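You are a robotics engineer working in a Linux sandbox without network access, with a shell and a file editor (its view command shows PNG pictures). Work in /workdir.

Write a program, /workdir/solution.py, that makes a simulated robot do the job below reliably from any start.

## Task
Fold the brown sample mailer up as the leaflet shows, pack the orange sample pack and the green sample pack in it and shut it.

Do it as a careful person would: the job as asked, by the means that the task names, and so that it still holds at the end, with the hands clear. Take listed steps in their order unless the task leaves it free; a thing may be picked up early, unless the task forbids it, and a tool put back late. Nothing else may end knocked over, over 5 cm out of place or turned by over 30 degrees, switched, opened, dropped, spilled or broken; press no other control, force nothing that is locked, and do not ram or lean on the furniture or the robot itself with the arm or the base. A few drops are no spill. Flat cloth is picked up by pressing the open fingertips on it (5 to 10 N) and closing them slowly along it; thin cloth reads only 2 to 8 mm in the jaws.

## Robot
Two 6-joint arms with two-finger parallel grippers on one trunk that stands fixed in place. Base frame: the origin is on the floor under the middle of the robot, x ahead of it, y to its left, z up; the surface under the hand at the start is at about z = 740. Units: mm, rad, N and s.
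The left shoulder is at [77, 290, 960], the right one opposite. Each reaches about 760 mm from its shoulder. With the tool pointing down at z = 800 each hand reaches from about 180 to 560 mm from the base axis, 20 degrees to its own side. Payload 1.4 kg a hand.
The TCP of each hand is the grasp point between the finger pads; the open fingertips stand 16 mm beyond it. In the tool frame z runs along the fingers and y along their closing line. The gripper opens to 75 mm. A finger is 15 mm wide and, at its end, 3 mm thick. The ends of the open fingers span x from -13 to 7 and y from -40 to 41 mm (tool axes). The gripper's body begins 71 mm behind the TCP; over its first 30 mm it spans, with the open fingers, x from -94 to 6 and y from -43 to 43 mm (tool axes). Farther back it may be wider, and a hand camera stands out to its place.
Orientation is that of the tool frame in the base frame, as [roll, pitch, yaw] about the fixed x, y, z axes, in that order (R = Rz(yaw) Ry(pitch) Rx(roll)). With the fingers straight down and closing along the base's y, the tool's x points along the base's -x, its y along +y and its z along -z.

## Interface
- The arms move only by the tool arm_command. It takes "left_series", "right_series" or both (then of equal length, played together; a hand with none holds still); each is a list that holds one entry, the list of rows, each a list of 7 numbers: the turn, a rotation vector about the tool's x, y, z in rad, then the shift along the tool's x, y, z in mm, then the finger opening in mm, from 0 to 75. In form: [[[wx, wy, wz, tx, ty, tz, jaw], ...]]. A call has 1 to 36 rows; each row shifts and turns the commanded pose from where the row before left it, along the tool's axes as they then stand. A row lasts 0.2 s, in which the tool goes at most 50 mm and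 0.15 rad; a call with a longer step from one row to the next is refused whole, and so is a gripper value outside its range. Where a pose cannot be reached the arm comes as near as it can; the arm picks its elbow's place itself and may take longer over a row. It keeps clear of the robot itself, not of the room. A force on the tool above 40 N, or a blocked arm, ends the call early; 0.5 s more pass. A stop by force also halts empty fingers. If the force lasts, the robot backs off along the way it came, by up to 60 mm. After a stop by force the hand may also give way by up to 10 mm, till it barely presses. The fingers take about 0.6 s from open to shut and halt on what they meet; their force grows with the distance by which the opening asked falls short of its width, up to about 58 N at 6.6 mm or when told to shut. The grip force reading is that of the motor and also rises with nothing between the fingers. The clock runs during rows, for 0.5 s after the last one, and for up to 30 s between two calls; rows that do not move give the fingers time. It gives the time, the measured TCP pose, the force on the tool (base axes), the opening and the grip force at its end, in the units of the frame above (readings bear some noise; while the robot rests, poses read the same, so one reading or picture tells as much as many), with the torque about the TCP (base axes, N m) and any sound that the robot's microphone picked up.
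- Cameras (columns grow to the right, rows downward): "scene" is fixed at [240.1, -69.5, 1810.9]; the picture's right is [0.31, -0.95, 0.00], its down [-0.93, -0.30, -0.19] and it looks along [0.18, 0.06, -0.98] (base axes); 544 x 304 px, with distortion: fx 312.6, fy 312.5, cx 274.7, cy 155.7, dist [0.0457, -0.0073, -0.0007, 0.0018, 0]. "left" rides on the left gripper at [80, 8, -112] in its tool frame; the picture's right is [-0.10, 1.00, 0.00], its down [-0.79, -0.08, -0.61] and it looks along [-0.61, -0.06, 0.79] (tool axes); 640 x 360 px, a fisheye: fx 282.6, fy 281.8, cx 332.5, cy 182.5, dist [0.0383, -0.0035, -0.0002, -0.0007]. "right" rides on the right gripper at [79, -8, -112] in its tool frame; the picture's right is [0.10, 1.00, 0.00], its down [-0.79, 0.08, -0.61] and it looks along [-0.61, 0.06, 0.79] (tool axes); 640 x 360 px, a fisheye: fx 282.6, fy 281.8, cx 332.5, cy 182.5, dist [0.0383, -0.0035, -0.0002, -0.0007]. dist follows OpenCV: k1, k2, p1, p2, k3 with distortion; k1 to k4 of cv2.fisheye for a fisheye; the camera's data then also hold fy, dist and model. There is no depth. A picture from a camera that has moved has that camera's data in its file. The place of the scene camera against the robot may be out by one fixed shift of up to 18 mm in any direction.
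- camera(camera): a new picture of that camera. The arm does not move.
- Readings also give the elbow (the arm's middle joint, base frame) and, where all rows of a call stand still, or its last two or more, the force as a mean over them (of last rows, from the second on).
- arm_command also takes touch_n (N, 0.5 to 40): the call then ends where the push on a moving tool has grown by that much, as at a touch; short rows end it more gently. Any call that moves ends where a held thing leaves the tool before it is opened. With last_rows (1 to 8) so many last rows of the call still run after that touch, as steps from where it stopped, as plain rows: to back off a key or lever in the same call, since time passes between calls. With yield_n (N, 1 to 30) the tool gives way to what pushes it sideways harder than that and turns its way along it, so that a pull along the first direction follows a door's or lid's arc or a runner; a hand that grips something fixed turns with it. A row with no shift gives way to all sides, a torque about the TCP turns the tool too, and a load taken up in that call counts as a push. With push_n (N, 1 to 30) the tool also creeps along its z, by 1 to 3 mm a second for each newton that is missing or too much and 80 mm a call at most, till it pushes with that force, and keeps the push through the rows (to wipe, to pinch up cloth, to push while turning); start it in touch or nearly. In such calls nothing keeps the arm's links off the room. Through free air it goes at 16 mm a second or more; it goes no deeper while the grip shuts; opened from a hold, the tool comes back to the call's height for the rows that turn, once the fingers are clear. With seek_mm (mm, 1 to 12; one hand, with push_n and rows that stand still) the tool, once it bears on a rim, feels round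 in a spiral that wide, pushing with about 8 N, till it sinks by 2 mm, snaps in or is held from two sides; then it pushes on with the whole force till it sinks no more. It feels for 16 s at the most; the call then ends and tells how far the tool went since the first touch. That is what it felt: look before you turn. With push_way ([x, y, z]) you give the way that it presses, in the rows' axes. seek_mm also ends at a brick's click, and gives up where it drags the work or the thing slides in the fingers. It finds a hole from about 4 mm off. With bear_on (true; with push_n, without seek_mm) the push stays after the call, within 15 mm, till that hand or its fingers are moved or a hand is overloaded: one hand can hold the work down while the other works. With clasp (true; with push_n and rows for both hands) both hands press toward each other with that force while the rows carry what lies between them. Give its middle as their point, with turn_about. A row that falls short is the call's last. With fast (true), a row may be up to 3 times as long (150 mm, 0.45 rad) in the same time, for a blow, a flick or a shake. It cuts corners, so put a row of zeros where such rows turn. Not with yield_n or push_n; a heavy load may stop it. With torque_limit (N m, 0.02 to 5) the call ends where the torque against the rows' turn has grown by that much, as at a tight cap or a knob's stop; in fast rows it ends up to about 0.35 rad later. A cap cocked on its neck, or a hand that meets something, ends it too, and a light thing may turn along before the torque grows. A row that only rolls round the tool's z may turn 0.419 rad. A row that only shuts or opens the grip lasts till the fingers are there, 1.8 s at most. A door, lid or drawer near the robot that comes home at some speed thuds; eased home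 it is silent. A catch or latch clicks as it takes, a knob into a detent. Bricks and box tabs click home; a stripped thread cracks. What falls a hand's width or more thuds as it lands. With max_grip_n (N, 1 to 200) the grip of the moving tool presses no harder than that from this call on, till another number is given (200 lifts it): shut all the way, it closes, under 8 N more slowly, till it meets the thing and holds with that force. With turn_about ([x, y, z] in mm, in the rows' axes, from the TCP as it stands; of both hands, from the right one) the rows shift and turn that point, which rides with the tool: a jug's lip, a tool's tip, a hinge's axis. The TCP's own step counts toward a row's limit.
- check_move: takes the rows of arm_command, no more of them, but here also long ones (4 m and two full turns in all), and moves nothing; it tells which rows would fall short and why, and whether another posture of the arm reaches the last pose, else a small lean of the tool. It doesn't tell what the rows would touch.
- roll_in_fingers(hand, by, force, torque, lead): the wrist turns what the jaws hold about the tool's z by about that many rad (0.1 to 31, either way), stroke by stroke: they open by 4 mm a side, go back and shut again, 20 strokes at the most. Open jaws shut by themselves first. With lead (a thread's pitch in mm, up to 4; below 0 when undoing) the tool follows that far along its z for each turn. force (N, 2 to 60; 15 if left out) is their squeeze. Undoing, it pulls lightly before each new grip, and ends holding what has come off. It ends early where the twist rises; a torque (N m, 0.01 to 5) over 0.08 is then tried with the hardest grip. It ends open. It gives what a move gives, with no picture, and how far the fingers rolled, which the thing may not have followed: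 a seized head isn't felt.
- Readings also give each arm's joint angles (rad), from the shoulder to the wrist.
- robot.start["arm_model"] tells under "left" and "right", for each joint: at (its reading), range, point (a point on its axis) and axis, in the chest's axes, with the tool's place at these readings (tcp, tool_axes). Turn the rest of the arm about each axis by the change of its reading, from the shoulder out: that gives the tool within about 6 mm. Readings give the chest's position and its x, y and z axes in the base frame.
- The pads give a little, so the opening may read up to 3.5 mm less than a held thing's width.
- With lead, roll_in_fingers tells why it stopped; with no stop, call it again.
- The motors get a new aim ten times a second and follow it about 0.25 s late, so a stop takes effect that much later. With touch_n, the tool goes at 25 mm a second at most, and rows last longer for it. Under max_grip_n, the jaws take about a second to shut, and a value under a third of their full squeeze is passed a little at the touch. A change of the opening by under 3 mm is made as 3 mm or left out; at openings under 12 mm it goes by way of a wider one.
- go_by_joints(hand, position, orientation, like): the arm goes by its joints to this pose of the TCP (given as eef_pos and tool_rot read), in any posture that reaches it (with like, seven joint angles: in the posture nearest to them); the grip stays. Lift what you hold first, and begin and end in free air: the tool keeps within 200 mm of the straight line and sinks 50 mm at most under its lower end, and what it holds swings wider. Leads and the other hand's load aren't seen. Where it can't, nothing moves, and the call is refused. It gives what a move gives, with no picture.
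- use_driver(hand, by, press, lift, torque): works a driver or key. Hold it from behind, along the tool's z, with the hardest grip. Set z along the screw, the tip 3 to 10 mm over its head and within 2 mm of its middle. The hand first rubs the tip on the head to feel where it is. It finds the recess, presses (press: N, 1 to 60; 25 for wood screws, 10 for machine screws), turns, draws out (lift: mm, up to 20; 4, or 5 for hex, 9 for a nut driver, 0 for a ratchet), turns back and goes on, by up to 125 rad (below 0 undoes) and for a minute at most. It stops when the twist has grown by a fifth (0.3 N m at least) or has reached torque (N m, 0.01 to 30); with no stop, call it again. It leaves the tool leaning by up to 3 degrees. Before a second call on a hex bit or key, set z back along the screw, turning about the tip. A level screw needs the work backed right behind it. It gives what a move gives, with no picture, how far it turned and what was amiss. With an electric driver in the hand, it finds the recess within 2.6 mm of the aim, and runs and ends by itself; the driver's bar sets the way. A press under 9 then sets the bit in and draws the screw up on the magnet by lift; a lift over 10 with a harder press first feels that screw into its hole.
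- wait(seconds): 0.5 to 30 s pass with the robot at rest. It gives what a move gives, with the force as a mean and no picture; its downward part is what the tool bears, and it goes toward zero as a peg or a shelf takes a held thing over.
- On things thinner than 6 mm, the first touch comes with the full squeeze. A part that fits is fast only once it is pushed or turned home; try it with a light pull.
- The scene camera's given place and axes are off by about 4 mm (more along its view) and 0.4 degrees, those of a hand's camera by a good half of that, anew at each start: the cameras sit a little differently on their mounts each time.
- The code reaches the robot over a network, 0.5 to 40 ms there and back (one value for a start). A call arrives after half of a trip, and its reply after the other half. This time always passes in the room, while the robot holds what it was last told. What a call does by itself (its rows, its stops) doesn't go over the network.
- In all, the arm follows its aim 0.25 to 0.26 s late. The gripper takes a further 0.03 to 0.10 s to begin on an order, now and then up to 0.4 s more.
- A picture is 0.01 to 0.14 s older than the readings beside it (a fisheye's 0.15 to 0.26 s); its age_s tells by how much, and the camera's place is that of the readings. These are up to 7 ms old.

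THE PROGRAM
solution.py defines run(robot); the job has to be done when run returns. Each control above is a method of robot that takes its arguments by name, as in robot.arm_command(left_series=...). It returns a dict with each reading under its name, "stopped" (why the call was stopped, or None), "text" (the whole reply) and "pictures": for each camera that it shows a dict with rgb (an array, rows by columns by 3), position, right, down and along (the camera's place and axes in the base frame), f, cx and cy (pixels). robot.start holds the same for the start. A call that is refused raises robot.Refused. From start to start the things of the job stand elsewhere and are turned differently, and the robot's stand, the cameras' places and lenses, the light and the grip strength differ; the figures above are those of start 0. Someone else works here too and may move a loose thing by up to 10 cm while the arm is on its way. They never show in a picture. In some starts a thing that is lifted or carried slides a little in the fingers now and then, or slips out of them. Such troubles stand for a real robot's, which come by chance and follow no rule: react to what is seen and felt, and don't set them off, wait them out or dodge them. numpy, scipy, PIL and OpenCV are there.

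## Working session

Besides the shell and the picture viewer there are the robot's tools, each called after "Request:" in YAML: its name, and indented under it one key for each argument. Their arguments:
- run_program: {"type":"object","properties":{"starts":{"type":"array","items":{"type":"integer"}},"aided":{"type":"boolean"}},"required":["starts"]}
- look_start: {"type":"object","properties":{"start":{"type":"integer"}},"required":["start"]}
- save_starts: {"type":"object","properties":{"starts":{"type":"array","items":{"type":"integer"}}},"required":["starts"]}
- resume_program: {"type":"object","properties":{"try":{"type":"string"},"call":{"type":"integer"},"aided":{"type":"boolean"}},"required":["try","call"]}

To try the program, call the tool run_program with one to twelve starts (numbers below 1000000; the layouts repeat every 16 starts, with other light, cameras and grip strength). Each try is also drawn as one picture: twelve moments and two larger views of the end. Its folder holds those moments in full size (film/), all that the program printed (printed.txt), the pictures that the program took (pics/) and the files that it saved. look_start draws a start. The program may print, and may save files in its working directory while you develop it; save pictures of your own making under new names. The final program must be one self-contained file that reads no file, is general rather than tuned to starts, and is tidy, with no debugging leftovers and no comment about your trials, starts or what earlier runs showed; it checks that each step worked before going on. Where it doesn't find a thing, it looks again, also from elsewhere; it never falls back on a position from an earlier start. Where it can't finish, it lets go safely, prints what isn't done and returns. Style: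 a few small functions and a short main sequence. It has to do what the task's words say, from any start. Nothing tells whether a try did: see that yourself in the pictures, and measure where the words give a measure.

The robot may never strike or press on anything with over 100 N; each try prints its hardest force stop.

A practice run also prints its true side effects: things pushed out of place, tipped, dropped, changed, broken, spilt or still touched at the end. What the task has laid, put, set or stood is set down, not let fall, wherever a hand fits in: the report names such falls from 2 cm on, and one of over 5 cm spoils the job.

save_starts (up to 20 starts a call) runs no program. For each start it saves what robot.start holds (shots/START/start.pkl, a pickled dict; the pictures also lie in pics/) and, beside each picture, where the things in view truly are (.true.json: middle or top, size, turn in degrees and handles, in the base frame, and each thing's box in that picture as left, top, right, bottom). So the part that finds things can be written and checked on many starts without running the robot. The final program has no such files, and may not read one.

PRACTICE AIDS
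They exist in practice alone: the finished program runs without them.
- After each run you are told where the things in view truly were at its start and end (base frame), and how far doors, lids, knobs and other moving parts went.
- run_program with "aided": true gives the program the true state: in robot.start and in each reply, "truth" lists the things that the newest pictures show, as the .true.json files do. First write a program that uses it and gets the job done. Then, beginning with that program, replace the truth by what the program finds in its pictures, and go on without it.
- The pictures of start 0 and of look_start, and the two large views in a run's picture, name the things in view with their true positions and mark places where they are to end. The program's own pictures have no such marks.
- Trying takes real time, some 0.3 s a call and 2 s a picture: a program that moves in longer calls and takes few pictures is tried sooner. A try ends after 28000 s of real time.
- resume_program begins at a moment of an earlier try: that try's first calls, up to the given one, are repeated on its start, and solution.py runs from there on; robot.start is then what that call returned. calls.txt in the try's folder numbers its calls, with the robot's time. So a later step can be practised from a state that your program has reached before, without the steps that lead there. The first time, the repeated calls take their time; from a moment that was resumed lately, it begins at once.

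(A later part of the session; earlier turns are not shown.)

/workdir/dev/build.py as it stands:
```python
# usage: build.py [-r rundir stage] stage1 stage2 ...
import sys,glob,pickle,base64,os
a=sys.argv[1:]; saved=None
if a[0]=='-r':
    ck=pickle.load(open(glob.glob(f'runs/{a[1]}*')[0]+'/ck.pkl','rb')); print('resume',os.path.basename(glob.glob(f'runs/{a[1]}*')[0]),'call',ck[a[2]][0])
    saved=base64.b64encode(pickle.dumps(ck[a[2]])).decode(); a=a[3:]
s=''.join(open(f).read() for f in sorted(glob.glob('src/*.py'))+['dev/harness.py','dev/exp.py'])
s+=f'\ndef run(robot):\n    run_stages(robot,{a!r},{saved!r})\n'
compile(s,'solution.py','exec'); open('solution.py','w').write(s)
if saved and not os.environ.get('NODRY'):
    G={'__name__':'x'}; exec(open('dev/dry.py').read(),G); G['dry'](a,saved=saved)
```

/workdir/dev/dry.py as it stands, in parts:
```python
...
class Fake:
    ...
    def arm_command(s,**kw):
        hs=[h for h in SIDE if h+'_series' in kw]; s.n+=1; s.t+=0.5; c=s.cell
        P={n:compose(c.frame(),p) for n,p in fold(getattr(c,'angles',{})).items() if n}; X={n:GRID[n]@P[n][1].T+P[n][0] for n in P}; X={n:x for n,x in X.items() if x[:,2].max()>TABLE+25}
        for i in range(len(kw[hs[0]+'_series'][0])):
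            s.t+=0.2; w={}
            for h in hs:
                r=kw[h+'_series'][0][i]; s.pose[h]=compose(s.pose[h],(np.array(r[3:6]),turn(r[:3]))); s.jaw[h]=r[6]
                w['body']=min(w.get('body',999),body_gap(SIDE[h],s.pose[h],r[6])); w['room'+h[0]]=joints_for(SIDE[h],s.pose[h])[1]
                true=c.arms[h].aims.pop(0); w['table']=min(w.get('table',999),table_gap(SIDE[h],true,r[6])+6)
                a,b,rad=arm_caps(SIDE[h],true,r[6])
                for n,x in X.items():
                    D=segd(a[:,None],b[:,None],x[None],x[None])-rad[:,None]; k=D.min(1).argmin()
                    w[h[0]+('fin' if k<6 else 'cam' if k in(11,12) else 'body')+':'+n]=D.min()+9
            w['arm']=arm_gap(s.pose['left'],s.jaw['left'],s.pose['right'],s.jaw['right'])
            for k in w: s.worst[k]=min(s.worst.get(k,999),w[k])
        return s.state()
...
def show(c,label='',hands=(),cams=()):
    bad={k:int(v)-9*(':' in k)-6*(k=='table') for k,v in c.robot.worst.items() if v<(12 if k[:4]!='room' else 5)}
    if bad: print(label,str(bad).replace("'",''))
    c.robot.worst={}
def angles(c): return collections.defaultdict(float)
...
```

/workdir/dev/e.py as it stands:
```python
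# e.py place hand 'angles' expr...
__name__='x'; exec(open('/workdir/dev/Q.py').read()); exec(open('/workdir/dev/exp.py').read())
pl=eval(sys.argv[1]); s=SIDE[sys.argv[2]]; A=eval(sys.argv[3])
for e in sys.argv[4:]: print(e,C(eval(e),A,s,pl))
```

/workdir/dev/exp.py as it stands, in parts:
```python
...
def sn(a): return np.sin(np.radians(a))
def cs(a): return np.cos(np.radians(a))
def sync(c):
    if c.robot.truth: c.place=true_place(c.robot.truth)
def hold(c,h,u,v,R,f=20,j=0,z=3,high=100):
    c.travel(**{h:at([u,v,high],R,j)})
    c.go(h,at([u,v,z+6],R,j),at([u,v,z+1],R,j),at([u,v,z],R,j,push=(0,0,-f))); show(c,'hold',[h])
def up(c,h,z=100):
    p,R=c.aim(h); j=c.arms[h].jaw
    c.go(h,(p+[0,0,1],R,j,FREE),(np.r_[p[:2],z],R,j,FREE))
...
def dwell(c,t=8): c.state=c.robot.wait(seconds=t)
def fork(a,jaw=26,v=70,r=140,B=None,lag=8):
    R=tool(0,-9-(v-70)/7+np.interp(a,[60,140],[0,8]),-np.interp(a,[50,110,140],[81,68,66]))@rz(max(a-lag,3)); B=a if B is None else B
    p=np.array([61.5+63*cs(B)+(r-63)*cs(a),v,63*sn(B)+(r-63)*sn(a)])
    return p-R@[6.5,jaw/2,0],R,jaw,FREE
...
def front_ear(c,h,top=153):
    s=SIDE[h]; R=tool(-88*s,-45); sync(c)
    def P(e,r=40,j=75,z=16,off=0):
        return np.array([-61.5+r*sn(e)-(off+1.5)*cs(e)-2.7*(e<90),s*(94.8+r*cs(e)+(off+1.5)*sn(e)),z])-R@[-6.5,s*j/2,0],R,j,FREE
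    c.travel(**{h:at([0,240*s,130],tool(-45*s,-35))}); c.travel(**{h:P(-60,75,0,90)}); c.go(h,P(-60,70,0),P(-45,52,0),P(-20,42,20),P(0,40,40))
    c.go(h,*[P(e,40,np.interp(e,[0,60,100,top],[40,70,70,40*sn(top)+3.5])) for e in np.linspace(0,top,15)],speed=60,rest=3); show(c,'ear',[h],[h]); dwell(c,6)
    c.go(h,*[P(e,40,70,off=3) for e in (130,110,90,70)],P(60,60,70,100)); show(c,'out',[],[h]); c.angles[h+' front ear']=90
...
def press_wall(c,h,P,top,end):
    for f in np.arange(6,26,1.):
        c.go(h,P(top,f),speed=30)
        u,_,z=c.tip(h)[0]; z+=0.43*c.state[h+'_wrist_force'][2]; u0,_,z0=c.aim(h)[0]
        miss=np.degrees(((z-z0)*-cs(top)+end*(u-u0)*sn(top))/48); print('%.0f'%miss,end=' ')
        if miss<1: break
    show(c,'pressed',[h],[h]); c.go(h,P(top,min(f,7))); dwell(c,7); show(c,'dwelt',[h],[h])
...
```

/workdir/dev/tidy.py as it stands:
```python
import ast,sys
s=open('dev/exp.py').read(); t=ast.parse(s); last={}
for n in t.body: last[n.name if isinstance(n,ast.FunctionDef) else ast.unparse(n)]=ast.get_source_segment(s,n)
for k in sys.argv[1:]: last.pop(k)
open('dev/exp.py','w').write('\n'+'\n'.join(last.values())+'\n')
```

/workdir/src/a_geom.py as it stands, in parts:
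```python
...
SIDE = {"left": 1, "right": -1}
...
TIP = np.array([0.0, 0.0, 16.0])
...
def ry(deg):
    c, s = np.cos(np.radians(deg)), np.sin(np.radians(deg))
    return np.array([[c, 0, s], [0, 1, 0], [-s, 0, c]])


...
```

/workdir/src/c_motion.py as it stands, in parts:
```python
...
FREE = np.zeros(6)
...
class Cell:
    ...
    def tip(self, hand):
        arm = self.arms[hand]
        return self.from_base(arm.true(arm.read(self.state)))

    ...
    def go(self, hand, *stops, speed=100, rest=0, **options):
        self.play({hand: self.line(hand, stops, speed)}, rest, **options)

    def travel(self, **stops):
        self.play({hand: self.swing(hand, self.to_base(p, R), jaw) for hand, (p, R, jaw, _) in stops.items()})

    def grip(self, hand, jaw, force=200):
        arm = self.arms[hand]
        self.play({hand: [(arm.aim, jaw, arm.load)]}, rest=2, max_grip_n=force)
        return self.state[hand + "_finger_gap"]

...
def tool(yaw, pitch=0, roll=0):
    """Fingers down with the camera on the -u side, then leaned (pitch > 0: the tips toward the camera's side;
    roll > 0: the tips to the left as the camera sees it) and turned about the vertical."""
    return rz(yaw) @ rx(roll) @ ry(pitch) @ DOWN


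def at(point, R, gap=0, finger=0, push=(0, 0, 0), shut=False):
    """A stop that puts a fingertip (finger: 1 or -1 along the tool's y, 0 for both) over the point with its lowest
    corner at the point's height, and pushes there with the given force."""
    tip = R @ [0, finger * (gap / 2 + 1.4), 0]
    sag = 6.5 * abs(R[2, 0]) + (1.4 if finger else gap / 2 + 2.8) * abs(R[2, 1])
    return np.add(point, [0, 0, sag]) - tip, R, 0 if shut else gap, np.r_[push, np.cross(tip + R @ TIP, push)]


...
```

Request:
resume_program:
  try: "067_start15"
  call: 144
  aided: true

```text
start 15: the program ran to its end; ended at 289 s after 21 calls; force stops 1, the hardest at 40 N; side effects: sample mailer is still touched; sample mailer left back ear is still touched; picture: runs/068_start15/film.png
truly, at the start (base frame, mm): brown sample mailer middle [391.0, 93.0, 741.0], turned -108.0 degrees; orange sample pack middle [458.0, 483.0, 749.0], turned 11.0 degrees; brown sample mailer inside top [394.0, 92.0, 743.0], turned -108.0 degrees; green sample pack middle [363.0, -279.0, 749.0], turned 155.0 degrees; brown sample mailer right inner wall middle [331.0, -96.0, 741.0], turned to 0.0 degrees (shut 90.0, open 0.0); brown sample mailer right wall top middle [341.0, -64.0, 741.0], turned to 0.0 degrees (shut 90.0, open 0.0); brown sample mailer right outer wall middle [352.0, -31.0, 741.0], turned to 0.0 degrees (shut 90.0, open 0.0); brown sample mailer left front ear middle [340.0, 238.0, 741.0], turned to -0.0 degrees (shut 90.0, open 0.0); brown sample mailer right front ear middle [266.0, 4.0, 741.0], turned to -0.0 degrees (shut 90.0, open 0.0); brown sample mailer right back ear middle [441.0, -51.0, 741.0], turned to 0.0 degrees (shut 90.0, open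 0.0); brown sample mailer left outer wall middle [430.0, 217.0, 741.0], turned to 0.0 degrees (shut 90.0, open 0.0); brown sample mailer front wall middle [302.0, 121.0, 741.0], turned to 0.0 degrees (shut 90.0, open 0.0); brown sample mailer left wall top middle [440.0, 251.0, 741.0], turned to 0.0 degrees (shut 90.0, open 0.0); brown sample mailer left inner wall middle [451.0, 283.0, 741.0], turned to 0.0 degrees (shut 90.0, open 0.0); brown sample mailer right lid wing middle [534.0, -68.0, 741.0], turned to 0.0 degrees (shut 90.0, open 0.0); brown sample mailer left back ear middle [515.0, 183.0, 741.0], turned to 0.0 degrees (shut 90.0, open 0.0)
truly, at the end (base frame, mm): brown sample mailer middle [383.0, -13.0, 741.0], turned -88.0 degrees; orange sample pack middle [458.0, 483.0, 749.0], turned 11.0 degrees; green sample pack middle [363.0, -280.0, 749.0], turned 156.0 degrees; brown sample mailer left back ear middle [438.0, 111.0, 772.0], turned to -2.1 degrees (shut 90.0, open 0.0); brown sample mailer front wall middle [320.0, -16.0, 773.0], turned to 85.5 degrees (shut 90.0, open 0.0); brown sample mailer left wall top middle [377.0, 151.0, 742.0], turned to -1.2 degrees (shut 90.0, open 0.0); brown sample mailer left outer wall middle [378.0, 117.0, 742.0], turned to 0.1 degrees (shut 90.0, open 0.0); brown sample mailer back wall middle [442.0, -11.0, 773.0], turned to 95.5 degrees (shut 90.0, open 0.0); brown sample mailer left inner wall middle [375.0, 185.0, 748.0], turned to 13.8 degrees (shut 90.0, open 0.0); brown sample mailer left lid wing middle [428.0, 99.0, 865.0], turned to -0.0 degrees (shut 90.0, open 0.0); brown sample mailer right outer wall middle [389.0, -143.0, 742.0], turned to 0.1 degrees (shut 90.0, open 0.0); brown sample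 mailer left front ear middle [343.0, 79.0, 774.0], turned to 93.2 degrees (shut 90.0, open 0.0); brown sample mailer right front ear middle [309.0, -134.0, 770.0], turned to -33.3 degrees (shut 90.0, open 0.0); brown sample mailer lid middle [432.0, -11.0, 864.0], turned to 0.6 degrees (shut 90.0, open 0.0); brown sample mailer right back ear middle [464.0, -126.0, 773.0], turned to -39.1 degrees (shut 90.0, open 0.0); brown sample mailer right wall top middle [390.0, -178.0, 742.0], turned to 0.1 degrees (shut 90.0, open 0.0)
truly, parts that move: brown sample mailer right inner wall turns from 90 (shut) to 0 (open) degrees: 0 at the start, 0 to 13.4 on the way, 13.4 at the end; brown sample mailer right wall top turns from 90 (shut) to 0 (open) degrees: 0 at the start, -0.2 to 0.3 on the way, 0.1 at the end; brown sample mailer right outer wall turns from 90 (shut) to 0 (open) degrees: 0 at the start, 0 to 0.1 on the way, 0.1 at the end; brown sample mailer left front ear turns from 90 (shut) to 0 (open) degrees: -0 at the start, -33.3 to 158.3 on the way, 93.2 at the end; brown sample mailer right front ear turns from 90 (shut) to 0 (open) degrees: -0 at the start, -33.3 to -0 on the way, -33.3 at the end; brown sample mailer right back ear turns from 90 (shut) to 0 (open) degrees: 0 at the start, -70.3 to 0 on the way, -39.1 at the end; brown sample mailer left outer wall turns from 90 (shut) to 0 (open) degrees: 0 at the start, 0 to 0.1 on the way, 0.1 at the end; brown sample mailer front wall turns from 90 (shut) to 0 (open) degrees: 0 at the start, 0 to 92.6 on the way, 85.5 at the end
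== know call 144 t 244.4
148 after know: |box [0. 0. 0.] z1 t0| Ri=13 F=80 B=97 RFe=-33 LBe=-39 RBe=-39
== clear(c,'right') call 148 t 245.6
150 after clear(c,'right'): |box [-0.2 -0. -0.3] z1 t0| Ri=13 F=80 B=97 RFe=-33 LBe=-39 RBe=-39
== ears(c,'left') call 150 t 248.8
154 hold: R[-15.2 -33.6 0.5] e[-5.2 -8.6 -8.2] f[-2 2 26] g70/0 |box [ 2.6 12.7 -0.6] z0 t0| Ri=13 F=80 B=94 LFe=-33 RFe=-33 RBe=-39
159 ear: L[-50.5 68. 7.5] e[ 2.4 3.9 -3.9] f[3 2 0] g22/0 |box [ 3.8 -3.2 -2.2] z0 t0| Li=13 F=85 B=93 LFe=157 RFe=-33 LBe=-39 RBe=-39
162 out: |box [ 4. -3.2 -2. ] z0 t0| Li=13 F=85 B=93 LFe=93 RFe=-33 RBe=-39
  [call 165 stopped: stopped in row 14 (right hand): the force on the tool passed i]
^^^^^^^^^^^^^^^^^^^^^^^^^^^^^^^^
  File "<string>", line 1, in <module>
  File "solution.py", line 619, in ears
    anchor(c,OTHER[h]); front_ear(c,h); back_ear(c,h)
                                        ~~~~~~~~^^^^^
  File "solution.py", line 674, in back_ear
    c.go(h,*[P(e) for e in np.linspace(0,top,15)],speed=60,rest=3); show(c,'ear',[h],[h]); dwell(c,6)
    ~~~~^^^^^^^^^^^^^^^^^^^^^^^^^^^^^^^^^^^^^^^^^^^^^^^^^^^^^^^^^^
  File "solution.py", line 420, in go
    self.play({hand: self.line(hand, stops, speed)}, rest, **options)
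    ~~~~~~~~~^^^^^^^^^^^^^^^^^^^^^^^^^^^^^^^^^^^^^^^^^^^^^^^^^^^^^^^^
  File "solution.py", line 415, in play
    raise Failed("a move was stopped: " + stop)
<run_path>.Failed: a move was stopped: stopped in row 14 (right hand): the force on the tool passed its limit at 40 N (the readings are from after the stop); the commanded pose is now the measured one
```

```bash
cd /workdir && ls runs | tail -3 && ls runs/068*/pics runs/068*/film && tail -22 runs/068*/calls.txt | cut -c1-200
```

```text
066_start15
067_start15
068_start15
runs/068_start15/film:
00_201s.png
01_214s.png
02_214s.png
03_225s.png
04_238s.png
05_238s.png
06_244s.png
07_244s.png
08_258s.png
09_276s.png
10_276s.png
11_289s.png

runs/068_start15/pics:
184_scene.json
184_scene.png
185_left.json
185_left.png
186_right.json
186_right.png
199_left.json
199_left.png
203_left.json
203_left.png
144 244.4 s wait
145 244.4 s camera
146 244.5 s camera
147 244.5 s camera
148 245.6 s wait
149 247.7 s arm_command
150 248.8 s wait
151 250.9 s arm_command
152 253.3 s arm_command
153 255.2 s arm_command
154 258.0 s arm_command
155 261.0 s arm_command
156 263.1 s arm_command
157 265.3 s arm_command
158 269.5 s arm_command
159 269.5 s camera
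160 276.1 s wait
161 278.4 s arm_command
162 278.4 s camera
163 282.2 s arm_command
164 285.2 s arm_command
165 288.5 s arm_command
```

View /workdir/runs/068_start15/film.png

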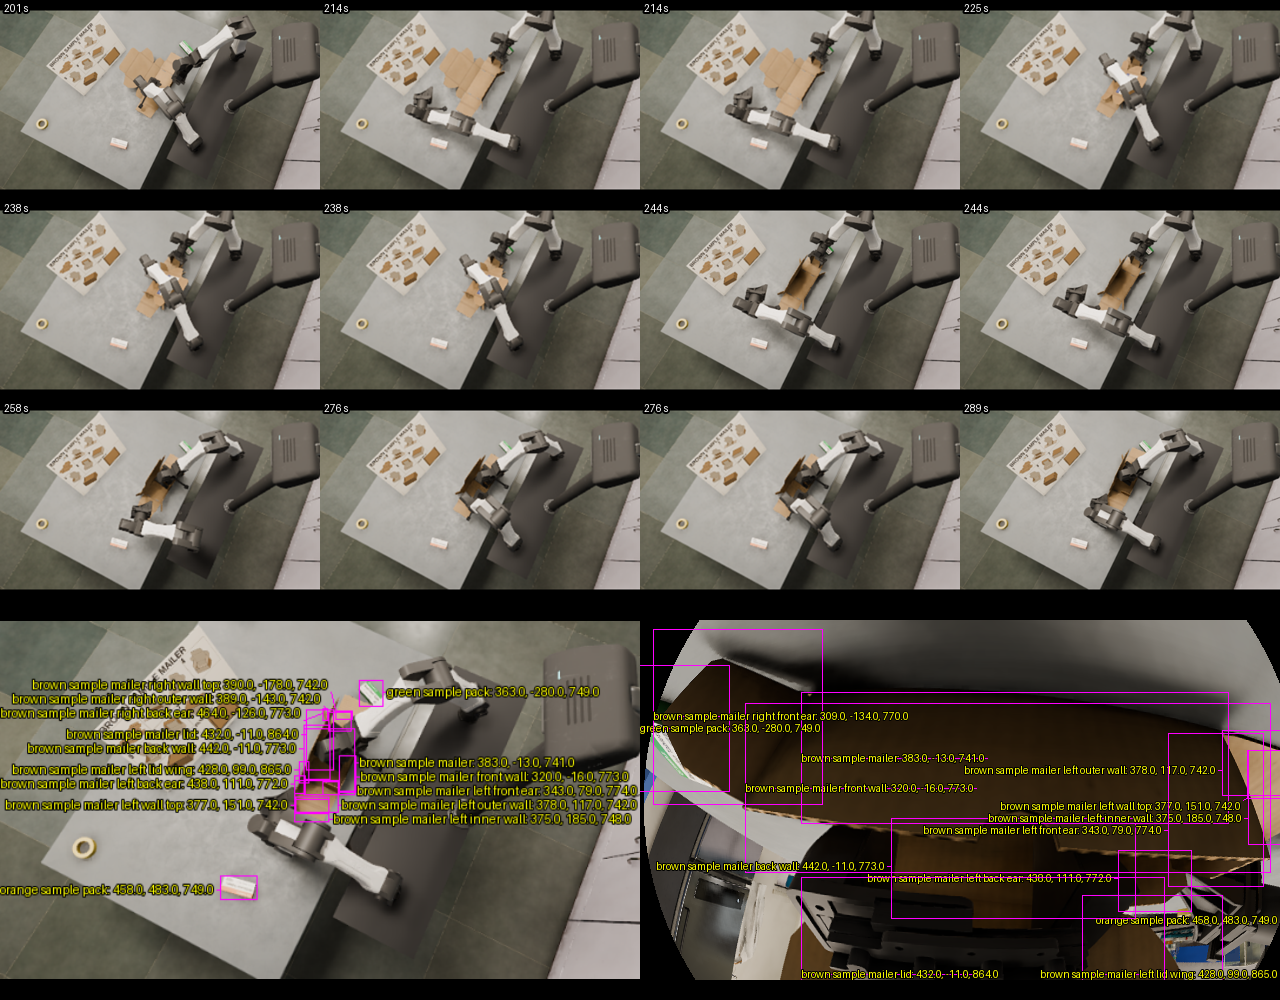

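```bash
cd /workdir && sed -i 's/if x\[:,2\].max()>TABLE+25}/if x[:,2].max()>TABLE+8}/' dev/dry.py && cat dev/model.py && cat >> dev/exp.py <<'EOF'
def lidgrip(B,a,jaw=0,f=0,v=68,d=77,lean=28):
    p=np.array([61.5+63*cs(B)+d*cs(a),v,1.5+63*sn(B)+d*sn(a)]); R=ry(-a)@tool(0,lean,-90)
    return p,R,jaw,np.r_[0,0,-f,np.cross(R@TIP-[d*cs(a),0,0],[0,0,-f])]
def back1(c):
    sync(c); h='right'; v=-15; T=lambda r:tool(90,-25,r); c.angles.update({'left inner':14,'right inner':14})
    c.go(h,at([-106,v,30],T(-12),75,1),at([-106,v,12],T(-12),75,1,(0,0,-3)),at([-106,v,3],T(-12),75,1,(0,0,-12)),speed=50); show(c,'seesaw',[h])
    c.travel(left=fork(25,75,185)); c.go('left',fork(4.5,75,170),fork(4.5,75),speed=80)
    c.go('left',fork(22),speed=60); show(c,'deep',['left'],['left'])
    c.go(h,at([-30,v,3],T(0),75,-1,(0,0,-18)),at([-30,v,3],T(14),75,-1,(0,0,-22)),speed=40)
    c.go(h,at([-30,v,3],T(14),20,-1,(0,0,-22)),at([-30,v,3],T(-2),20,-1,(0,0,-22)),speed=20); show(c,'held',[h],['left'])
    h='left'
    c.go(h,*[fork(a) for a in range(25,81,5)],speed=90); c.go(h,lidgrip(80,87,14),speed=40); show(c,'top',[h],[h])
    c.grip(h,0,45); show(c,'grip',[h],[h])
def back2(c,top=156,a=75):
    h='left'; c.angles.update(back=156,lid=-81)
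    c.go(h,*[lidgrip(B,np.interp(B,[80,120],[87,a]),0,np.interp(B,[90,140],[0,5])) for B in range(85,141,5)],speed=50,rest=2); show(c,'over',[h],[h])
    for f in np.arange(6,24,1.5):
        c.go(h,lidgrip(top,a,0,f),speed=30); show(c,'f%d'%f,[h],[h])
        if angles(c).get('B',0)>top-1.5: break
    dwell(c,7); show(c,'dwelt',[h],[h]); c.angles.update(back=94,lid=-30)
    c.go(h,*[lidgrip(B,np.interp(B,[94,130],[66,a])) for B in range(149,93,-5)],speed=60); c.grip(h,40); show(c,'open',[h],[h])
    c.go(h,fork(48,50,B=94),fork(48,50,190,B=94)); show(c,'out',[h],[h]); c.angles.update(back=94,lid=-46)
EOF
python3 dev/tidy.py behind; python3 dev/e.py 380,0,0 left '{}' 'fork(80)' 'lidgrip(80,87)' 'lidgrip(156,75)' 'lidgrip(156,65)' 'lidgrip(94,66)' 'lidgrip(94,55)' 'fork(48,50,B=94)'; python3 dev/build.py -r 046 front0 back1 back2 | grep -v '^f[0-9]'
```

```text
# ---- offline collision model
CAPS=[(0,1,[0,1,14],[-2,12,-58],4),(0,1,[-5,1,14],[-62,12,-56],4),(0,1,[0,14,-60],[-70,14,-62],10),
   (0,0,[-82,-32,-80],[-82,32,-80],12),(0,0,[-6,-32,-80],[-6,32,-80],12),(0,0,[-82,32,-80],[-6,32,-80],12),(0,0,[-82,-32,-80],[-6,-32,-80],12),
   (0,0,[-44,0,-100],[-44,0,-166],31),(0,0,[84,-8,-118],[84,8,-118],14),(0,0,[-20,0,-125],[80,0,-120],5),
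   (1,0,[5.7,-7,6.6],[7,1,-9],43.5),(1,0,[45,0,-6],[72,0,72.5],33),(1,0,[0,0,0],[77,0,0],33),(2,0,[31,0,60],[240,0,67],40)]
ISHAND=np.array([c[0]==0 for c in CAPS for _ in range(1+c[1])])
def arm_caps(side,pose,jaw):
    q=joints_for(side,pose)[0]; _,pts,_=chain(side,q)
    r3 = rz(-side * q[0]) @ ry(q[1]) @ ry(q[2] - 90); F=[pose,(pts[3],r3@ry(q[3])),(pts[2],r3)]
    a=[];b=[];r=[]
    for f,fin,p,q_,rad in CAPS:
        for s in ((1,-1) if fin else (1,)):
            off=np.array([0,s*jaw/2*fin,0]); a.append(F[f][0]+F[f][1]@(np.multiply(p,[1,s,1])+off)); b.append(F[f][0]+F[f][1]@(np.multiply(q_,[1,s,1])+off)); r.append(rad)
    return np.array(a),np.array(b),np.array(r)
def segd(p,q,r,s):
    d1=q-p;d2=s-r;w=p-r; a=(d1*d1).sum(-1)+1e-9;e=(d2*d2).sum(-1)+1e-9;f=(d2*w).sum(-1);c=(d1*w).sum(-1);b=(d1*d2).sum(-1)
    u=np.clip((b*f-c*e)/(a*e-b*b+1e-6),0,1); t=np.clip((b*u+f)/e,0,1); u=np.clip((b*t-c)/a,0,1)
    return norm(w+d1*u[...,None]-d2*t[...,None],axis=-1)
def arm_gap(pl,jl,pr,jr):
    a,b,r=arm_caps(1,pl,jl); c,d,_=arm_caps(-1,pr,jr)
    D=segd(a[:,None],b[:,None],c[None],d[None])-r[:,None]-r-8*(ISHAND[:,None]^ISHAND[None])
    return D.min()
def body_gap(side,pose,jaw):
    a,b,r=arm_caps(side,pose,jaw); X=np.r_[a,b]; dx=X[:,0]-163; dz=np.maximum(X[:,2]-861,810-X[:,2])
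    return (np.hypot(np.maximum(dx,0),np.maximum(dz,0))+np.minimum(np.maximum(dx,dz),0)-np.r_[r,r]).min()-6
def table_gap(side,pose,jaw):
    a,b,r=arm_caps(side,pose,jaw); return (np.minimum(a[:,2],b[:,2])-r)[4:].min()-TABLE
fork(80) [ 10  29 116 -12  23 -24] r21 b222 t88 {}
lidgrip(80,87) [ 13  32  97  30  30 -64] r27 b255 t114 {}
lidgrip(156,75) [ 14  34 105  30  28 -60] r25 b208 t74 {}
lidgrip(156,65) [ 13  44  91  46  25 -62] r23 b221 t69 {}
lidgrip(94,66) [ 11  51  67  64  25 -65] r23 b273 t107 {}
lidgrip(94,55) [ 11  70  36  89  23 -68] r-1 b268 t99 {}
fork(48,50,B=94) [  8  40 111 -33  19  21] r16 b205 t88 {}
resume 046_start15 call 81
deep {table: -2}
over {lfin:lid: -2, lfin:tuck: -3, lfin:left wing: -2}
open {rooml: 0, lfin:lid: -3, lfin:tuck: -1, lfin:left wing: -3}
out {rooml: 2}
time 48
```

```bash
cd /workdir && sed -i 's/np.interp(B,\[94,130\],\[66,a\])/a/; s/c.go(h,fork(48,50,B=94),fork(48,50,190,B=94))/c.go(h,fork(72,50,B=94,lag=0),fork(50,60,B=94,lag=0),fork(50,60,190,B=94,lag=0))/' dev/exp.py && python3 dev/build.py -r 046 front0 back1 back2 | grep -v '^f[0-9]'
```

```text
resume 046_start15 call 81
deep {table: -2}
over {lfin:lid: -2, lfin:tuck: -3, lfin:left wing: -2}
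open {lfin:lid: -1, lfin:tuck: 0}
out {lfin:lid: -3, lfin:tuck: -1, lfin:left wing: -4}
time 48
```

Request:
resume_program:
  try: "046_start15"
  call: 81
  aided: true

```text
start 15: the program ran to its end; ended at 190 s after 44 calls; force stops 0; side effects: sample mailer is still touched; picture: runs/069_start15/film.png
truly, at the start (base frame, mm): brown sample mailer middle [391.0, 93.0, 741.0], turned -108.0 degrees; orange sample pack middle [458.0, 483.0, 749.0], turned 11.0 degrees; brown sample mailer inside top [394.0, 92.0, 743.0], turned -108.0 degrees; green sample pack middle [363.0, -279.0, 749.0], turned 155.0 degrees; brown sample mailer right inner wall middle [331.0, -96.0, 741.0], turned to 0.0 degrees (shut 90.0, open 0.0); brown sample mailer right wall top middle [341.0, -64.0, 741.0], turned to 0.0 degrees (shut 90.0, open 0.0); brown sample mailer right outer wall middle [352.0, -31.0, 741.0], turned to 0.0 degrees (shut 90.0, open 0.0); brown sample mailer left front ear middle [340.0, 238.0, 741.0], turned to -0.0 degrees (shut 90.0, open 0.0); brown sample mailer right front ear middle [266.0, 4.0, 741.0], turned to -0.0 degrees (shut 90.0, open 0.0); brown sample mailer right back ear middle [441.0, -51.0, 741.0], turned to 0.0 degrees (shut 90.0, open 0.0); brown sample mailer left outer wall middle [430.0, 217.0, 741.0], turned to 0.0 degrees (shut 90.0, open 0.0); brown sample mailer front wall middle [302.0, 121.0, 741.0], turned to 0.0 degrees (shut 90.0, open 0.0); brown sample mailer left wall top middle [440.0, 251.0, 741.0], turned to 0.0 degrees (shut 90.0, open 0.0); brown sample mailer left inner wall middle [451.0, 283.0, 741.0], turned to 0.0 degrees (shut 90.0, open 0.0); brown sample mailer right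 lid wing middle [534.0, -68.0, 741.0], turned to 0.0 degrees (shut 90.0, open 0.0); brown sample mailer left back ear middle [515.0, 183.0, 741.0], turned to 0.0 degrees (shut 90.0, open 0.0)
truly, at the end (base frame, mm): brown sample mailer middle [398.0, 26.0, 741.0], turned -96.0 degrees; orange sample pack middle [458.0, 483.0, 749.0], turned 11.0 degrees; brown sample mailer inside top [402.0, 26.0, 743.0], turned -96.0 degrees; green sample pack middle [363.0, -279.0, 749.0], turned 155.0 degrees; brown sample mailer front wall middle [307.0, 35.0, 748.0], turned to 11.2 degrees (shut 90.0, open 0.0); brown sample mailer left lid wing middle [513.0, 126.0, 850.0], turned to 1.4 degrees (shut 90.0, open 0.0); brown sample mailer right front ear middle [296.0, -86.0, 747.0], turned to 0.0 degrees (shut 90.0, open 0.0); brown sample mailer right outer wall middle [386.0, -103.0, 742.0], turned to 0.0 degrees (shut 90.0, open 0.0); brown sample mailer back wall middle [461.0, 20.0, 773.0], turned to 88.1 degrees (shut 90.0, open 0.0); brown sample mailer left back ear middle [490.0, 134.0, 771.0], turned to -40.7 degrees (shut 90.0, open 0.0); brown sample mailer right wall top middle [382.0, -138.0, 742.0], turned to -0.2 degrees (shut 90.0, open 0.0); brown sample mailer right back ear middle [467.0, -97.0, 771.0], turned to -40.7 degrees (shut 90.0, open 0.0); brown sample mailer left front ear middle [320.0, 157.0, 747.0], turned to 0.1 degrees (shut 90.0, open 0.0); brown sample mailer left inner wall middle [418.0, 224.0, 748.0], turned to 13.3 degrees (shut 90.0, open 0.0); brown sample mailer left outer wall middle [411.0, 156.0, 742.0], turned to 0.1 degrees (shut 90.0, open 0.0); brown sample mailer left wall top middle [415.0, 190.0, 742.0], turned to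 -0.8 degrees (shut 90.0, open 0.0)
truly, parts that move: brown sample mailer right inner wall turns from 90 (shut) to 0 (open) degrees: 0 at the start, 0 to 13.4 on the way, 13.4 at the end; brown sample mailer right wall top turns from 90 (shut) to 0 (open) degrees: 0 at the start, -0.2 to 0 on the way, -0.2 at the end; brown sample mailer right outer wall turns from 90 (shut) to 0 (open) degrees: 0 at the start, 0 to 0.7 on the way, 0 at the end; brown sample mailer left front ear turns from 90 (shut) to 0 (open) degrees: -0 at the start, -0 to 0.1 on the way, 0.1 at the end; brown sample mailer right front ear turns from 90 (shut) to 0 (open) degrees: -0 at the start, -0 to -0 on the way, 0 at the end; brown sample mailer right back ear turns from 90 (shut) to 0 (open) degrees: 0 at the start, -73.4 to 0 on the way, -40.7 at the end; brown sample mailer left outer wall turns from 90 (shut) to 0 (open) degrees: 0 at the start, 0 to 0.8 on the way, 0.1 at the end; brown sample mailer front wall turns from 90 (shut) to 0 (open) degrees: 0 at the start, 0 to 20.7 on the way, 11.2 at the end
== back1 call 81 t 137.8
82 seesaw: R[-73.8 -25.2 8.1] e[ -5.8 -10.2 -5.9] f[-2 -3 25] g74/0 |box [-2. -0.5 0.5] z12 t10| Li=13 Ri=13 F=10
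86 deep: L[194. 68.5 67.1] e[-0.4 0.3 0.6] f[ 6 0 -2] g26/0 |box [-3.2 -0.2 0.6] z17 t16| Ri=13 F=15 Lw=1
89 held: R[-52. -27.4 -2.5] e[-10.6 -12.4 -7.9] f[-1 -2 28] g20/0 |box [-4. -0.2 0.7] z1 t0| F=11 B=19 lid=7 Lw=8
92 top: L[ 82.4 67.5 142.1] e[ 5.9 -0.5 1.6] f[-4 -1 0] g14/0 |box [-4. -0.2 0.7] z0 t0| F=11 B=74 lid=7 Lw=1
94 grip: L[ 77. 68.2 140. ] e[ 0.5 0.2 -0.4] f[6 1 3] g2/56 |box [-4. -0.2 0.7] z0 t0| F=11 B=75 lid=11 Lw=1
95 after back1: |box [-4. -0.2 0.7] z0 t0| F=11 B=75 lid=11 Lw=1
== back2 call 95 t 161.3
97 over: L[ 43.1 66. 130. ] e[10. -2. 13.7] f[ 0 10 13] g2/56 |box [-4. -0.2 0.7] z0 t0| F=11 B=117 lid=-39
99 f6: L[ 28.5 66.1 113.5] e[ 4.7 -1.9 12. ] f[ 5 12 15] g2/56 |box [-4. -0.5 0.6] z0 t0| F=11 B=140 LBe=-10 RBe=-10 lid=-64
101 f7: L[ 28.2 66.5 111.8] e[ 4.3 -1.5 10.3] f[-1 9 12] g2/56 |box [-4. -0.5 0.6] z0 t0| F=11 B=142 LBe=-14 RBe=-14 lid=-66
103 f9: L[ 27.3 66.8 109.9] e[ 3.4 -1.2 8.4] f[ 3 9 16] g2/56 |box [-4. -0.5 0.6] z0 t0| F=11 B=144 LBe=-19 RBe=-19 lid=-68
105 f10: L[ 27.4 66.8 108.6] e[ 3.5 -1.2 7.1] f[-2 8 13] g2/56 |box [-4. -0.5 0.6] z0 t0| F=11 B=145 LBe=-22 RBe=-22 lid=-70
107 f12: L[ 26.8 67.1 107.5] e[ 2.9 -0.9 6. ] f[ 1 9 14] g2/56 |box [-4. -0.5 0.6] z0 t0| F=11 B=146 LBe=-25 RBe=-25 lid=-71
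109 f13: L[ 26.2 67.4 105.6] e[ 2.3 -0.6 4.1] f[ 2 8 17] g2/56 |box [-4. -0.5 0.6] z0 t0| F=11 B=147 LBe=-29 RBe=-29 lid=-73
111 f15: L[ 25.9 67.7 104.4] e[ 2. -0.3 2.9] f[ 1 8 15] g2/56 |box [-4. -0.5 0.6] z0 t0| F=11 B=148 LBe=-34 RBe=-34 lid=-74
113 f16: L[ 25.2 68. 102.9] e[ 1.3 -0. 1.4] f[ 0 4 15] g2/56 |box [-4. -0.5 0.6] z0 t0| F=11 B=150 LBe=-40 RBe=-40 lid=-75
115 f18: L[23.8 68.2 99.3] e[-0.1 0.2 -2.2] f[ 1 5 15] g2/56 |box [-4. -0.5 0.6] z0 t0| F=11 B=154 LBe=-53 RBe=-53 lid=-79
117 f19: L[22.8 69.2 94.6] e[-1.1 1.2 -6.9] f[-1 2 12] g2/56 |box [-4. -0.5 0.6] z0 t0| F=11 B=158 LBe=-69 RBe=-69 lid=-84
119 dwelt: L[22.2 69.4 93.7] e[-1.7 1.4 -7.8] f[ 0 1 12] g2/56 |box [-3.8 -0.5 0.4] z0 t0| F=11 B=159 LBe=-73 RBe=-73 lid=-85
122 open: L[ 75.7 66.9 138.5] e[-1.4 -1.1 -0.2] f[-2 0 -1] g40/0 |box [-3. -1. 0.] z0 t0| F=11 B=96 LBe=-40 RBe=-40 lid=-32
124 out: L[ 89.5 177.4 140.9] e[-0.3 -0.6 -3.6] f[ 3 1 -2] g60/0 |box [-3. -1. 0.] z0 t0| Li=13 F=11 B=88 LBe=-40 RBe=-40 Lw=1
125 after back2: |box [-3. -1. 0.] z0 t0| Li=13 F=11 B=88 LBe=-40 RBe=-40 Lw=1
```

```bash
cd /workdir && cat >> dev/exp.py <<'EOF'
def back2(c,top=164,a=80):
    h='left'; c.angles.update(back=156,lid=-81)
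    c.go(h,*[lidgrip(B,np.interp(B,[80,120],[87,a]),0,np.interp(B,[90,140,150],[0,8,14])) for B in range(85,151,5)],speed=50,rest=2); show(c,'over',[h],[h])
    for B in range(152,182,2):
        c.go(h,lidgrip(min(B,top),a,0,14+max(0,B-top)),speed=30); dz=c.tip(h)[0][2]+4-lidgrip(top,a)[0][2]; print('%.0f'%dz,end=' ')
        if dz<2: break
    c.go(h,lidgrip(top,a,0,10)); dwell(c,7); show(c,'dwelt',[h],[h]); c.angles.update(back=94,lid=-30)
    c.go(h,*[lidgrip(B,a) for B in range(154,93,-5)],speed=60); c.grip(h,40)
    c.go(h,fork(72,50,B=94,lag=0),fork(50,60,B=94,lag=0),fork(50,60,190,B=94,lag=0)); show(c,'out',[h],[h]); c.angles.update({'back':92,'lid':-42,'left back ear':-45,'right back ear':-45})
def front1(c,top=160):
    h='right'; v=-25; R=tool(90,-35,-12)
    up(c,h,50); sync(c)
    c.travel(right=at([-135,v,50],R),left=at([20,220,130],tool(-45,-35)))
    hold(c,'left',20,45,tool(-90,-35),25,high=80); sync(c)
    def P(a,f=5,off=0):
        w=np.clip((a-60)/40,0,1); r=62-14*w
        return at([-61.5-r*cs(a)-(4+off)*sn(a),v,max(1,1.5+r*sn(a)-14*(1-w)-(2+off)*cs(a)*w)],R,push=np.array([(1-w+w*sn(a))*min(f,5),0,f*w*cs(a)]))
    c.go(h,at([-131,v,10],R)); c.go(h,at([-131,v,2],R),*[P(a) for a in np.arange(10,141,5)],speed=50); show(c,'over',[h],[h])
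    press_wall(c,h,P,top,-1)
    c.go(h,*[P(a,0,8) for a in np.arange(145,75,-10)],speed=80); c.angles.update({'front':94,'left front ear':-38,'right front ear':-38})
    up(c,h); show(c,'out',[h],[h])
def back_ear(c,h,top=160):
    s=SIDE[h]; sync(c)
    def P(e,r=42,off=0,dv=0):
        R=ry(-np.interp(e,[30,120],[0,15]))@tool(85*s,np.interp(e,[0,60],[40,32]))
        return np.array([61.5-r*sn(e)+(off+4)*cs(e),s*(94.8+dv+r*cs(e)+(off+1.5)*sn(e)),np.interp(e,[0,60],[38,22])])-R@[6.5,0,0],R,0,FREE
    c.travel(**{h:at([20,230*s,130],tool(0,-10))}); c.travel(**{h:P(-55,65,dv=75)}); show(c,'pre')
    c.go(h,P(-65,62,dv=20),P(-65,62,dv=-12),P(-45,56,dv=-18),P(-20,56,dv=-16)); show(c,'behind',[h],[h]); c.angles[h+' back ear']=175
    c.go(h,*[P(e) for e in np.linspace(0,top,15)],speed=60,rest=3); show(c,'ear',[h],[h]); dwell(c,6)
    c.go(h,*[P(e,off=3) for e in (130,110,90,70)],P(40,dv=50)); show(c,'out',[],[h]); c.angles[h+' back ear']=90
def ears(c,h): front_ear(c,h); back_ear(c,h)
EOF
python3 dev/tidy.py; python3 dev/build.py -r 069 back1 back2 front1 "ears(c,'right')" know
```

```text
resume 069_start15 call 95
over {lfin:lid: -4, lfin:tuck: -4, lfin:left wing: -3}
-11 dwelt {lfin:lid: -3, lfin:tuck: -2, lfin:left wing: -3}
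out {lfin:lid: -4, lfin:tuck: 2, lfin:left wing: -4}
-8 ear {rfin:front: 0, rfin:right front ear: -3}
behind {rfin:right back ear: -3}
ear {roomr: 2, rbody:right wing: 2}
out {roomr: 3}
time 88
```

Request:
resume_program:
  try: "069_start15"
  call: 95
  aided: true

```text
start 15: the program ran to its end; ended at 236 s after 48 calls; force stops 1, the hardest at 51 N; side effects: sample mailer is still touched; sample mailer right front ear is still touched; sample mailer right side is still touched; picture: runs/070_start15/film.png
truly, at the start (base frame, mm): brown sample mailer middle [391.0, 93.0, 741.0], turned -108.0 degrees; orange sample pack middle [458.0, 483.0, 749.0], turned 11.0 degrees; brown sample mailer inside top [394.0, 92.0, 743.0], turned -108.0 degrees; green sample pack middle [363.0, -279.0, 749.0], turned 155.0 degrees; brown sample mailer right inner wall middle [331.0, -96.0, 741.0], turned to 0.0 degrees (shut 90.0, open 0.0); brown sample mailer right wall top middle [341.0, -64.0, 741.0], turned to 0.0 degrees (shut 90.0, open 0.0); brown sample mailer right outer wall middle [352.0, -31.0, 741.0], turned to 0.0 degrees (shut 90.0, open 0.0); brown sample mailer left front ear middle [340.0, 238.0, 741.0], turned to -0.0 degrees (shut 90.0, open 0.0); brown sample mailer right front ear middle [266.0, 4.0, 741.0], turned to -0.0 degrees (shut 90.0, open 0.0); brown sample mailer right back ear middle [441.0, -51.0, 741.0], turned to 0.0 degrees (shut 90.0, open 0.0); brown sample mailer left outer wall middle [430.0, 217.0, 741.0], turned to 0.0 degrees (shut 90.0, open 0.0); brown sample mailer front wall middle [302.0, 121.0, 741.0], turned to 0.0 degrees (shut 90.0, open 0.0); brown sample mailer left wall top middle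 [440.0, 251.0, 741.0], turned to 0.0 degrees (shut 90.0, open 0.0); brown sample mailer left inner wall middle [451.0, 283.0, 741.0], turned to 0.0 degrees (shut 90.0, open 0.0); brown sample mailer right lid wing middle [534.0, -68.0, 741.0], turned to 0.0 degrees (shut 90.0, open 0.0); brown sample mailer left back ear middle [515.0, 183.0, 741.0], turned to 0.0 degrees (shut 90.0, open 0.0)
truly, at the end (base frame, mm): brown sample mailer middle [403.0, 28.0, 743.0], turned -95.0 degrees; orange sample pack middle [458.0, 483.0, 749.0], turned 11.0 degrees; brown sample mailer inside top [407.0, 28.0, 744.0], turned -95.0 degrees; green sample pack middle [363.0, -279.0, 749.0], turned 155.0 degrees; brown sample mailer right front ear middle [348.0, -88.0, 772.0], turned to 21.1 degrees (shut 90.0, open 0.0); brown sample mailer left outer wall middle [413.0, 157.0, 742.0], turned to 0.8 degrees (shut 90.0, open 0.0); brown sample mailer back wall middle [465.0, 23.0, 774.0], turned to 88.7 degrees (shut 90.0, open 0.0); brown sample mailer left back ear middle [493.0, 136.0, 771.0], turned to -45.0 degrees (shut 90.0, open 0.0); brown sample mailer right outer wall middle [393.0, -102.0, 743.0], turned to -2.7 degrees (shut 90.0, open 0.0); brown sample mailer front wall middle [348.0, 33.0, 773.0], turned to 101.7 degrees (shut 90.0, open 0.0); brown sample mailer right wall top middle [390.0, -136.0, 741.0], turned to 2.2 degrees (shut 90.0, open 0.0); brown sample mailer right inner wall middle [387.0, -170.0, 749.0], turned to 13.4 degrees (shut 90.0, open 0.0); brown sample mailer left front ear middle [341.0, 150.0, 774.0], turned to -37.3 degrees (shut 90.0, open 0.0); brown sample mailer left wall top middle [416.0, 192.0, 742.0], turned to -0.8 degrees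 (shut 90.0, open 0.0); brown sample mailer left lid wing middle [512.0, 131.0, 852.0], turned to 1.4 degrees (shut 90.0, open 0.0); brown sample mailer lid middle [503.0, 21.0, 852.0], turned to -37.9 degrees (shut 90.0, open 0.0)
truly, parts that move: brown sample mailer right inner wall turns from 90 (shut) to 0 (open) degrees: 0 at the start, 0 to 13.4 on the way, 13.4 at the end; brown sample mailer right wall top turns from 90 (shut) to 0 (open) degrees: 0 at the start, -0.2 to 2.2 on the way, 2.2 at the end; brown sample mailer right outer wall turns from 90 (shut) to 0 (open) degrees: 0 at the start, -2.7 to 0.7 on the way, -2.7 at the end; brown sample mailer left front ear turns from 90 (shut) to 0 (open) degrees: -0 at the start, -67.6 to 0.1 on the way, -37.3 at the end; brown sample mailer right front ear turns from 90 (shut) to 0 (open) degrees: -0 at the start, -67.6 to 21.1 on the way, 21.1 at the end; brown sample mailer right back ear turns from 90 (shut) to 0 (open) degrees: 0 at the start, -78.9 to 0 on the way, -45 at the end; brown sample mailer left outer wall turns from 90 (shut) to 0 (open) degrees: 0 at the start, 0 to 0.8 on the way, 0.8 at the end; brown sample mailer front wall turns from 90 (shut) to 0 (open) degrees: 0 at the start, 0 to 157.6 on the way, 101.7 at the end
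== back2 call 95 t 161.3
97 over: L[ 21.5 67.7 113.6] e[ 1.2 -0.3 4.7] f[ 0 8 15] g2/56 |box [-4. -0.2 0.7] z0 t0| F=11 B=141 LBe=-13 RBe=-13 lid=-61
21 18 16 13 8 5 3 3 2 2 110 dwelt: L[14.1 67.5 94.9] e[-0.2 -0.5 0.2] f[ 1 8 16] g2/55 |box [-4. -0.2 0.7] z0 t0| F=11 B=161 LBe=-78 RBe=-78 lid=-82
114 out: L[ 87.7 179.4 142.1] e[-2. 1.4 -2.4] f[ 3 1 -2] g60/0 |box [-2.5 -1.2 -0.2] z0 t0| Li=13 F=11 B=90 LBe=-45 RBe=-45 Lw=1
115 after back2: |box [-2.5 -1.2 -0.2] z0 t0| Li=13 F=11 B=90 LBe=-45 RBe=-45 Lw=1
== front1 call 115 t 190.9
119 hold: L[ 7.1 49.8 -4.6] e[-12.9 4.8 -11.3] f[ 1 2 28] g0/43 |box [0. 0. 0.] z0 t0| Li=13 F=11 B=90 LBe=-45 RBe=-45 lid=-37 Lw=1
122 over: R[-24.1 -21.5 39.9] e[3.2 3.5 1.8] f[-6 -1 5] g0/38 |box [0. 0. 0.] z0 t0| Li=13 F=135 B=90 LFe=-1 RFe=-1 LBe=-45 RBe=-45 lid=-37 Lw=1
17 10 5 4 3 2 2 1 1 132 pressed: R[-15.1 -22.6 21.5] e[ 2.7 2.4 -2.6] f[ 0 0 10] g0/38 |box [0. 0. 0.] z0 t0| F=157 B=90 LFe=-66 RFe=-66 LBe=-45 RBe=-45 lid=-37 Lw=1
135 dwelt: R[-13.8 -21.1 23.7] e[ 3.9 3.9 -0.3] f[-1 2 5] g0/38 |box [0. 0. 0.] z0 t0| Li=13 F=157 B=90 LFe=-67 RFe=-67 LBe=-45 RBe=-45 lid=-37 Lw=1
138 out: R[-74.1 -20.8 101.3] e[4. 4.2 1.3] f[ 0 0 -2] g0/38 |box [0. 0. 0.] z0 t0| Li=13 F=93 B=90 LFe=-37 RFe=-37 LBe=-45 RBe=-45 lid=-37 Lw=1
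139 after front1: |box [0. 0. 0.] z0 t0| Li=13 F=93 B=90 LFe=-37 RFe=-37 LBe=-45 RBe=-45 lid=-37 Lw=1
== ears(c,'right') call 139 t 227.4
  [call 143 stopped: stopped in row 9 (right hand): the force on the tool passed it]
py", line 619, in ears
    def ears(c,h): front_ear(c,h); back_ear(c,h)
                   ~~~~~~~~~^^^^^
  File "solution.py", line 663, in front_ear
    c.go(h,*[P(e,40,np.interp(e,[0,60,100,top],[40,70,70,40*sn(top)+3.5])) for e in np.linspace(0,top,15)],speed=60,rest=3); show(c,'ear',[h],[h]); dwell(c,6)
    ~~~~^^^^^^^^^^^^^^^^^^^^^^^^^^^^^^^^^^^^^^^^^^^^^^^^^^^^^^^^^^^^^^^^^^^^^^^^^^^^^^^^^^^^^^^^^^^^^^^^^^^^^^^^^^^^^^^^^^^
  File "solution.py", line 420, in go
    self.play({hand: self.line(hand, stops, speed)}, rest, **options)
    ~~~~~~~~~^^^^^^^^^^^^^^^^^^^^^^^^^^^^^^^^^^^^^^^^^^^^^^^^^^^^^^^^
  File "solution.py", line 415, in play
    raise Failed("a move was stopped: " + stop)
<run_path>.Failed: a move was stopped: stopped in row 9 (right hand): the force on the tool passed its limit at 51 N (the readings are from after the stop); the commanded pose is now the measured one
```

```bash
cd /workdir && cat > dev/end.py <<'EOF'
import sys,glob,cv2,pickle,numpy as np
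d=sorted(glob.glob(f'runs/{sys.argv[1]}*'))[0]; im=cv2.imread(d+'/film.png'); cv2.imwrite('v/a.png',im[620:])
L=pickle.load(open(d+'/log.pkl','rb'))
for l in L[-2:]: print(l['n'],{k:v for k,v in l['state'].items() if k.endswith(('pos','force','gap','stopped'))})
EOF
python3 dev/end.py 070
```

```text
142 {'stopped': None, 'left_eef_pos': [409.7, 78.9, 751.9], 'left_wrist_force': [0.2, 2.8, 27.0], 'left_finger_gap': 0.0, 'left_grasp_force': 43.1, 'right_eef_pos': [300.1, -113.8, 764.3], 'right_wrist_force': [-3.4, -0.3, 1.5], 'right_finger_gap': 40.3, 'right_grasp_force': 0.1}
143 {'stopped': 'stopped in row 9 (right hand): the force on the tool passed its limit at 51 N (the readings are from after the stop); the commanded pose is now the measured one', 'left_eef_pos': [418.1, 77.0, 760.4], 'left_wrist_force': [-1.1, 4.1, 15.8], 'left_finger_gap': 0.0, 'left_grasp_force': 43.5, 'right_eef_pos': [305.1, -106.5, 759.7], 'right_wrist_force': [-1.1, -1.1, 4.8], 'right_finger_gap': 70.1, 'right_grasp_force': 0.0}
```

View /workdir/v/a.png

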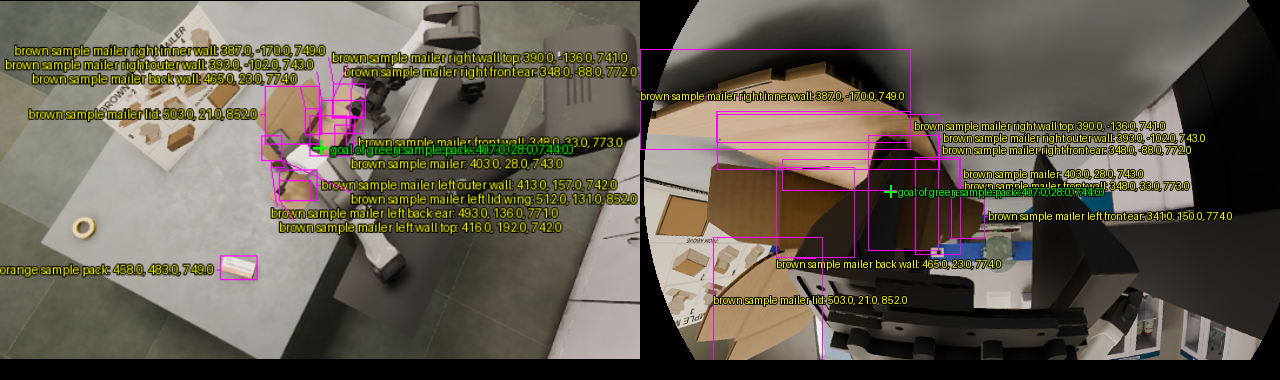

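```bash
cd /workdir && cat >> dev/exp.py <<'EOF'
def front_ear(c,h,top=152):
    s=SIDE[h]; sync(c)
    def P(e,r=40,j=0,z=18,off=0):
        R=ry(-np.interp(e,[60,120],[20,0]))@tool(-88*s,-45)
        return np.array([-61.5+r*sn(e)-(off+1.5)*cs(e)-2.7*(e<90),s*(94.8+r*cs(e)+(off+1.5)*sn(e)),z])-R@[-6.5,s*j/2,0],R,j,FREE
    c.travel(**{h:P(-60,80,0,90)}); c.go(h,P(-70,75),P(-62,52),P(-40,44),P(-20,40)); show(c,'behind',[h],[h]); c.angles[h+' front ear']=175
    c.go(h,*[P(e,40,np.interp(e,[0,70,100,top],[0,70,70,40*sn(top)+3.5])) for e in np.linspace(0,top,15)],speed=60,rest=3); show(c,'ear',[h],[h]); dwell(c,6)
    c.go(h,*[P(e,40,70,off=3) for e in (130,110,90,70)],P(60,60,70,100)); show(c,'out',[],[h]); c.angles[h+' front ear']=90
def back_ear(c,h,top=160):
    s=SIDE[h]; sync(c)
    def P(e,r=42,off=0,dv=0):
        R=ry(np.interp(e,[-40,-10,45,120],[5,17,17,-15]))@tool(82*s,np.interp(e,[-40,0,90],[40,35,32]))
        return np.array([61.5-r*sn(e)+(off+4)*cs(e),s*(94.8+dv+r*cs(e)+(off+1.5)*sn(e)),np.interp(e,[-40,0],[34,22])])-R@[6.5,0,0],R,0,FREE
    c.travel(**{h:at([20,230*s,130],tool(0,-10))}); c.travel(**{h:P(-55,65,dv=75)}); show(c,'pre')
    c.go(h,P(-65,62,dv=20),P(-65,62,dv=-12),P(-45,56,dv=-18),P(-20,56,dv=-16)); show(c,'behind',[h],[h]); c.angles[h+' back ear']=175
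    c.go(h,*[P(e) for e in np.linspace(0,top,15)],speed=60,rest=3); show(c,'ear',[h],[h]); dwell(c,6)
    c.go(h,*[P(e,off=3) for e in (130,110,90,70)],P(60,dv=60)); show(c,'out',[],[h]); c.angles[h+' back ear']=90
EOF
python3 dev/tidy.py; python3 dev/build.py -r 070 front1 "ears(c,'right')" know
```

```text
resume 070_start15 call 139
behind {body: 6, roomr: 3, rfin:right front ear: -3}
ear {rfin:front: 0}
behind {rfin:right back ear: -3}
ear {rbody:right wing: -1}
time 39
```

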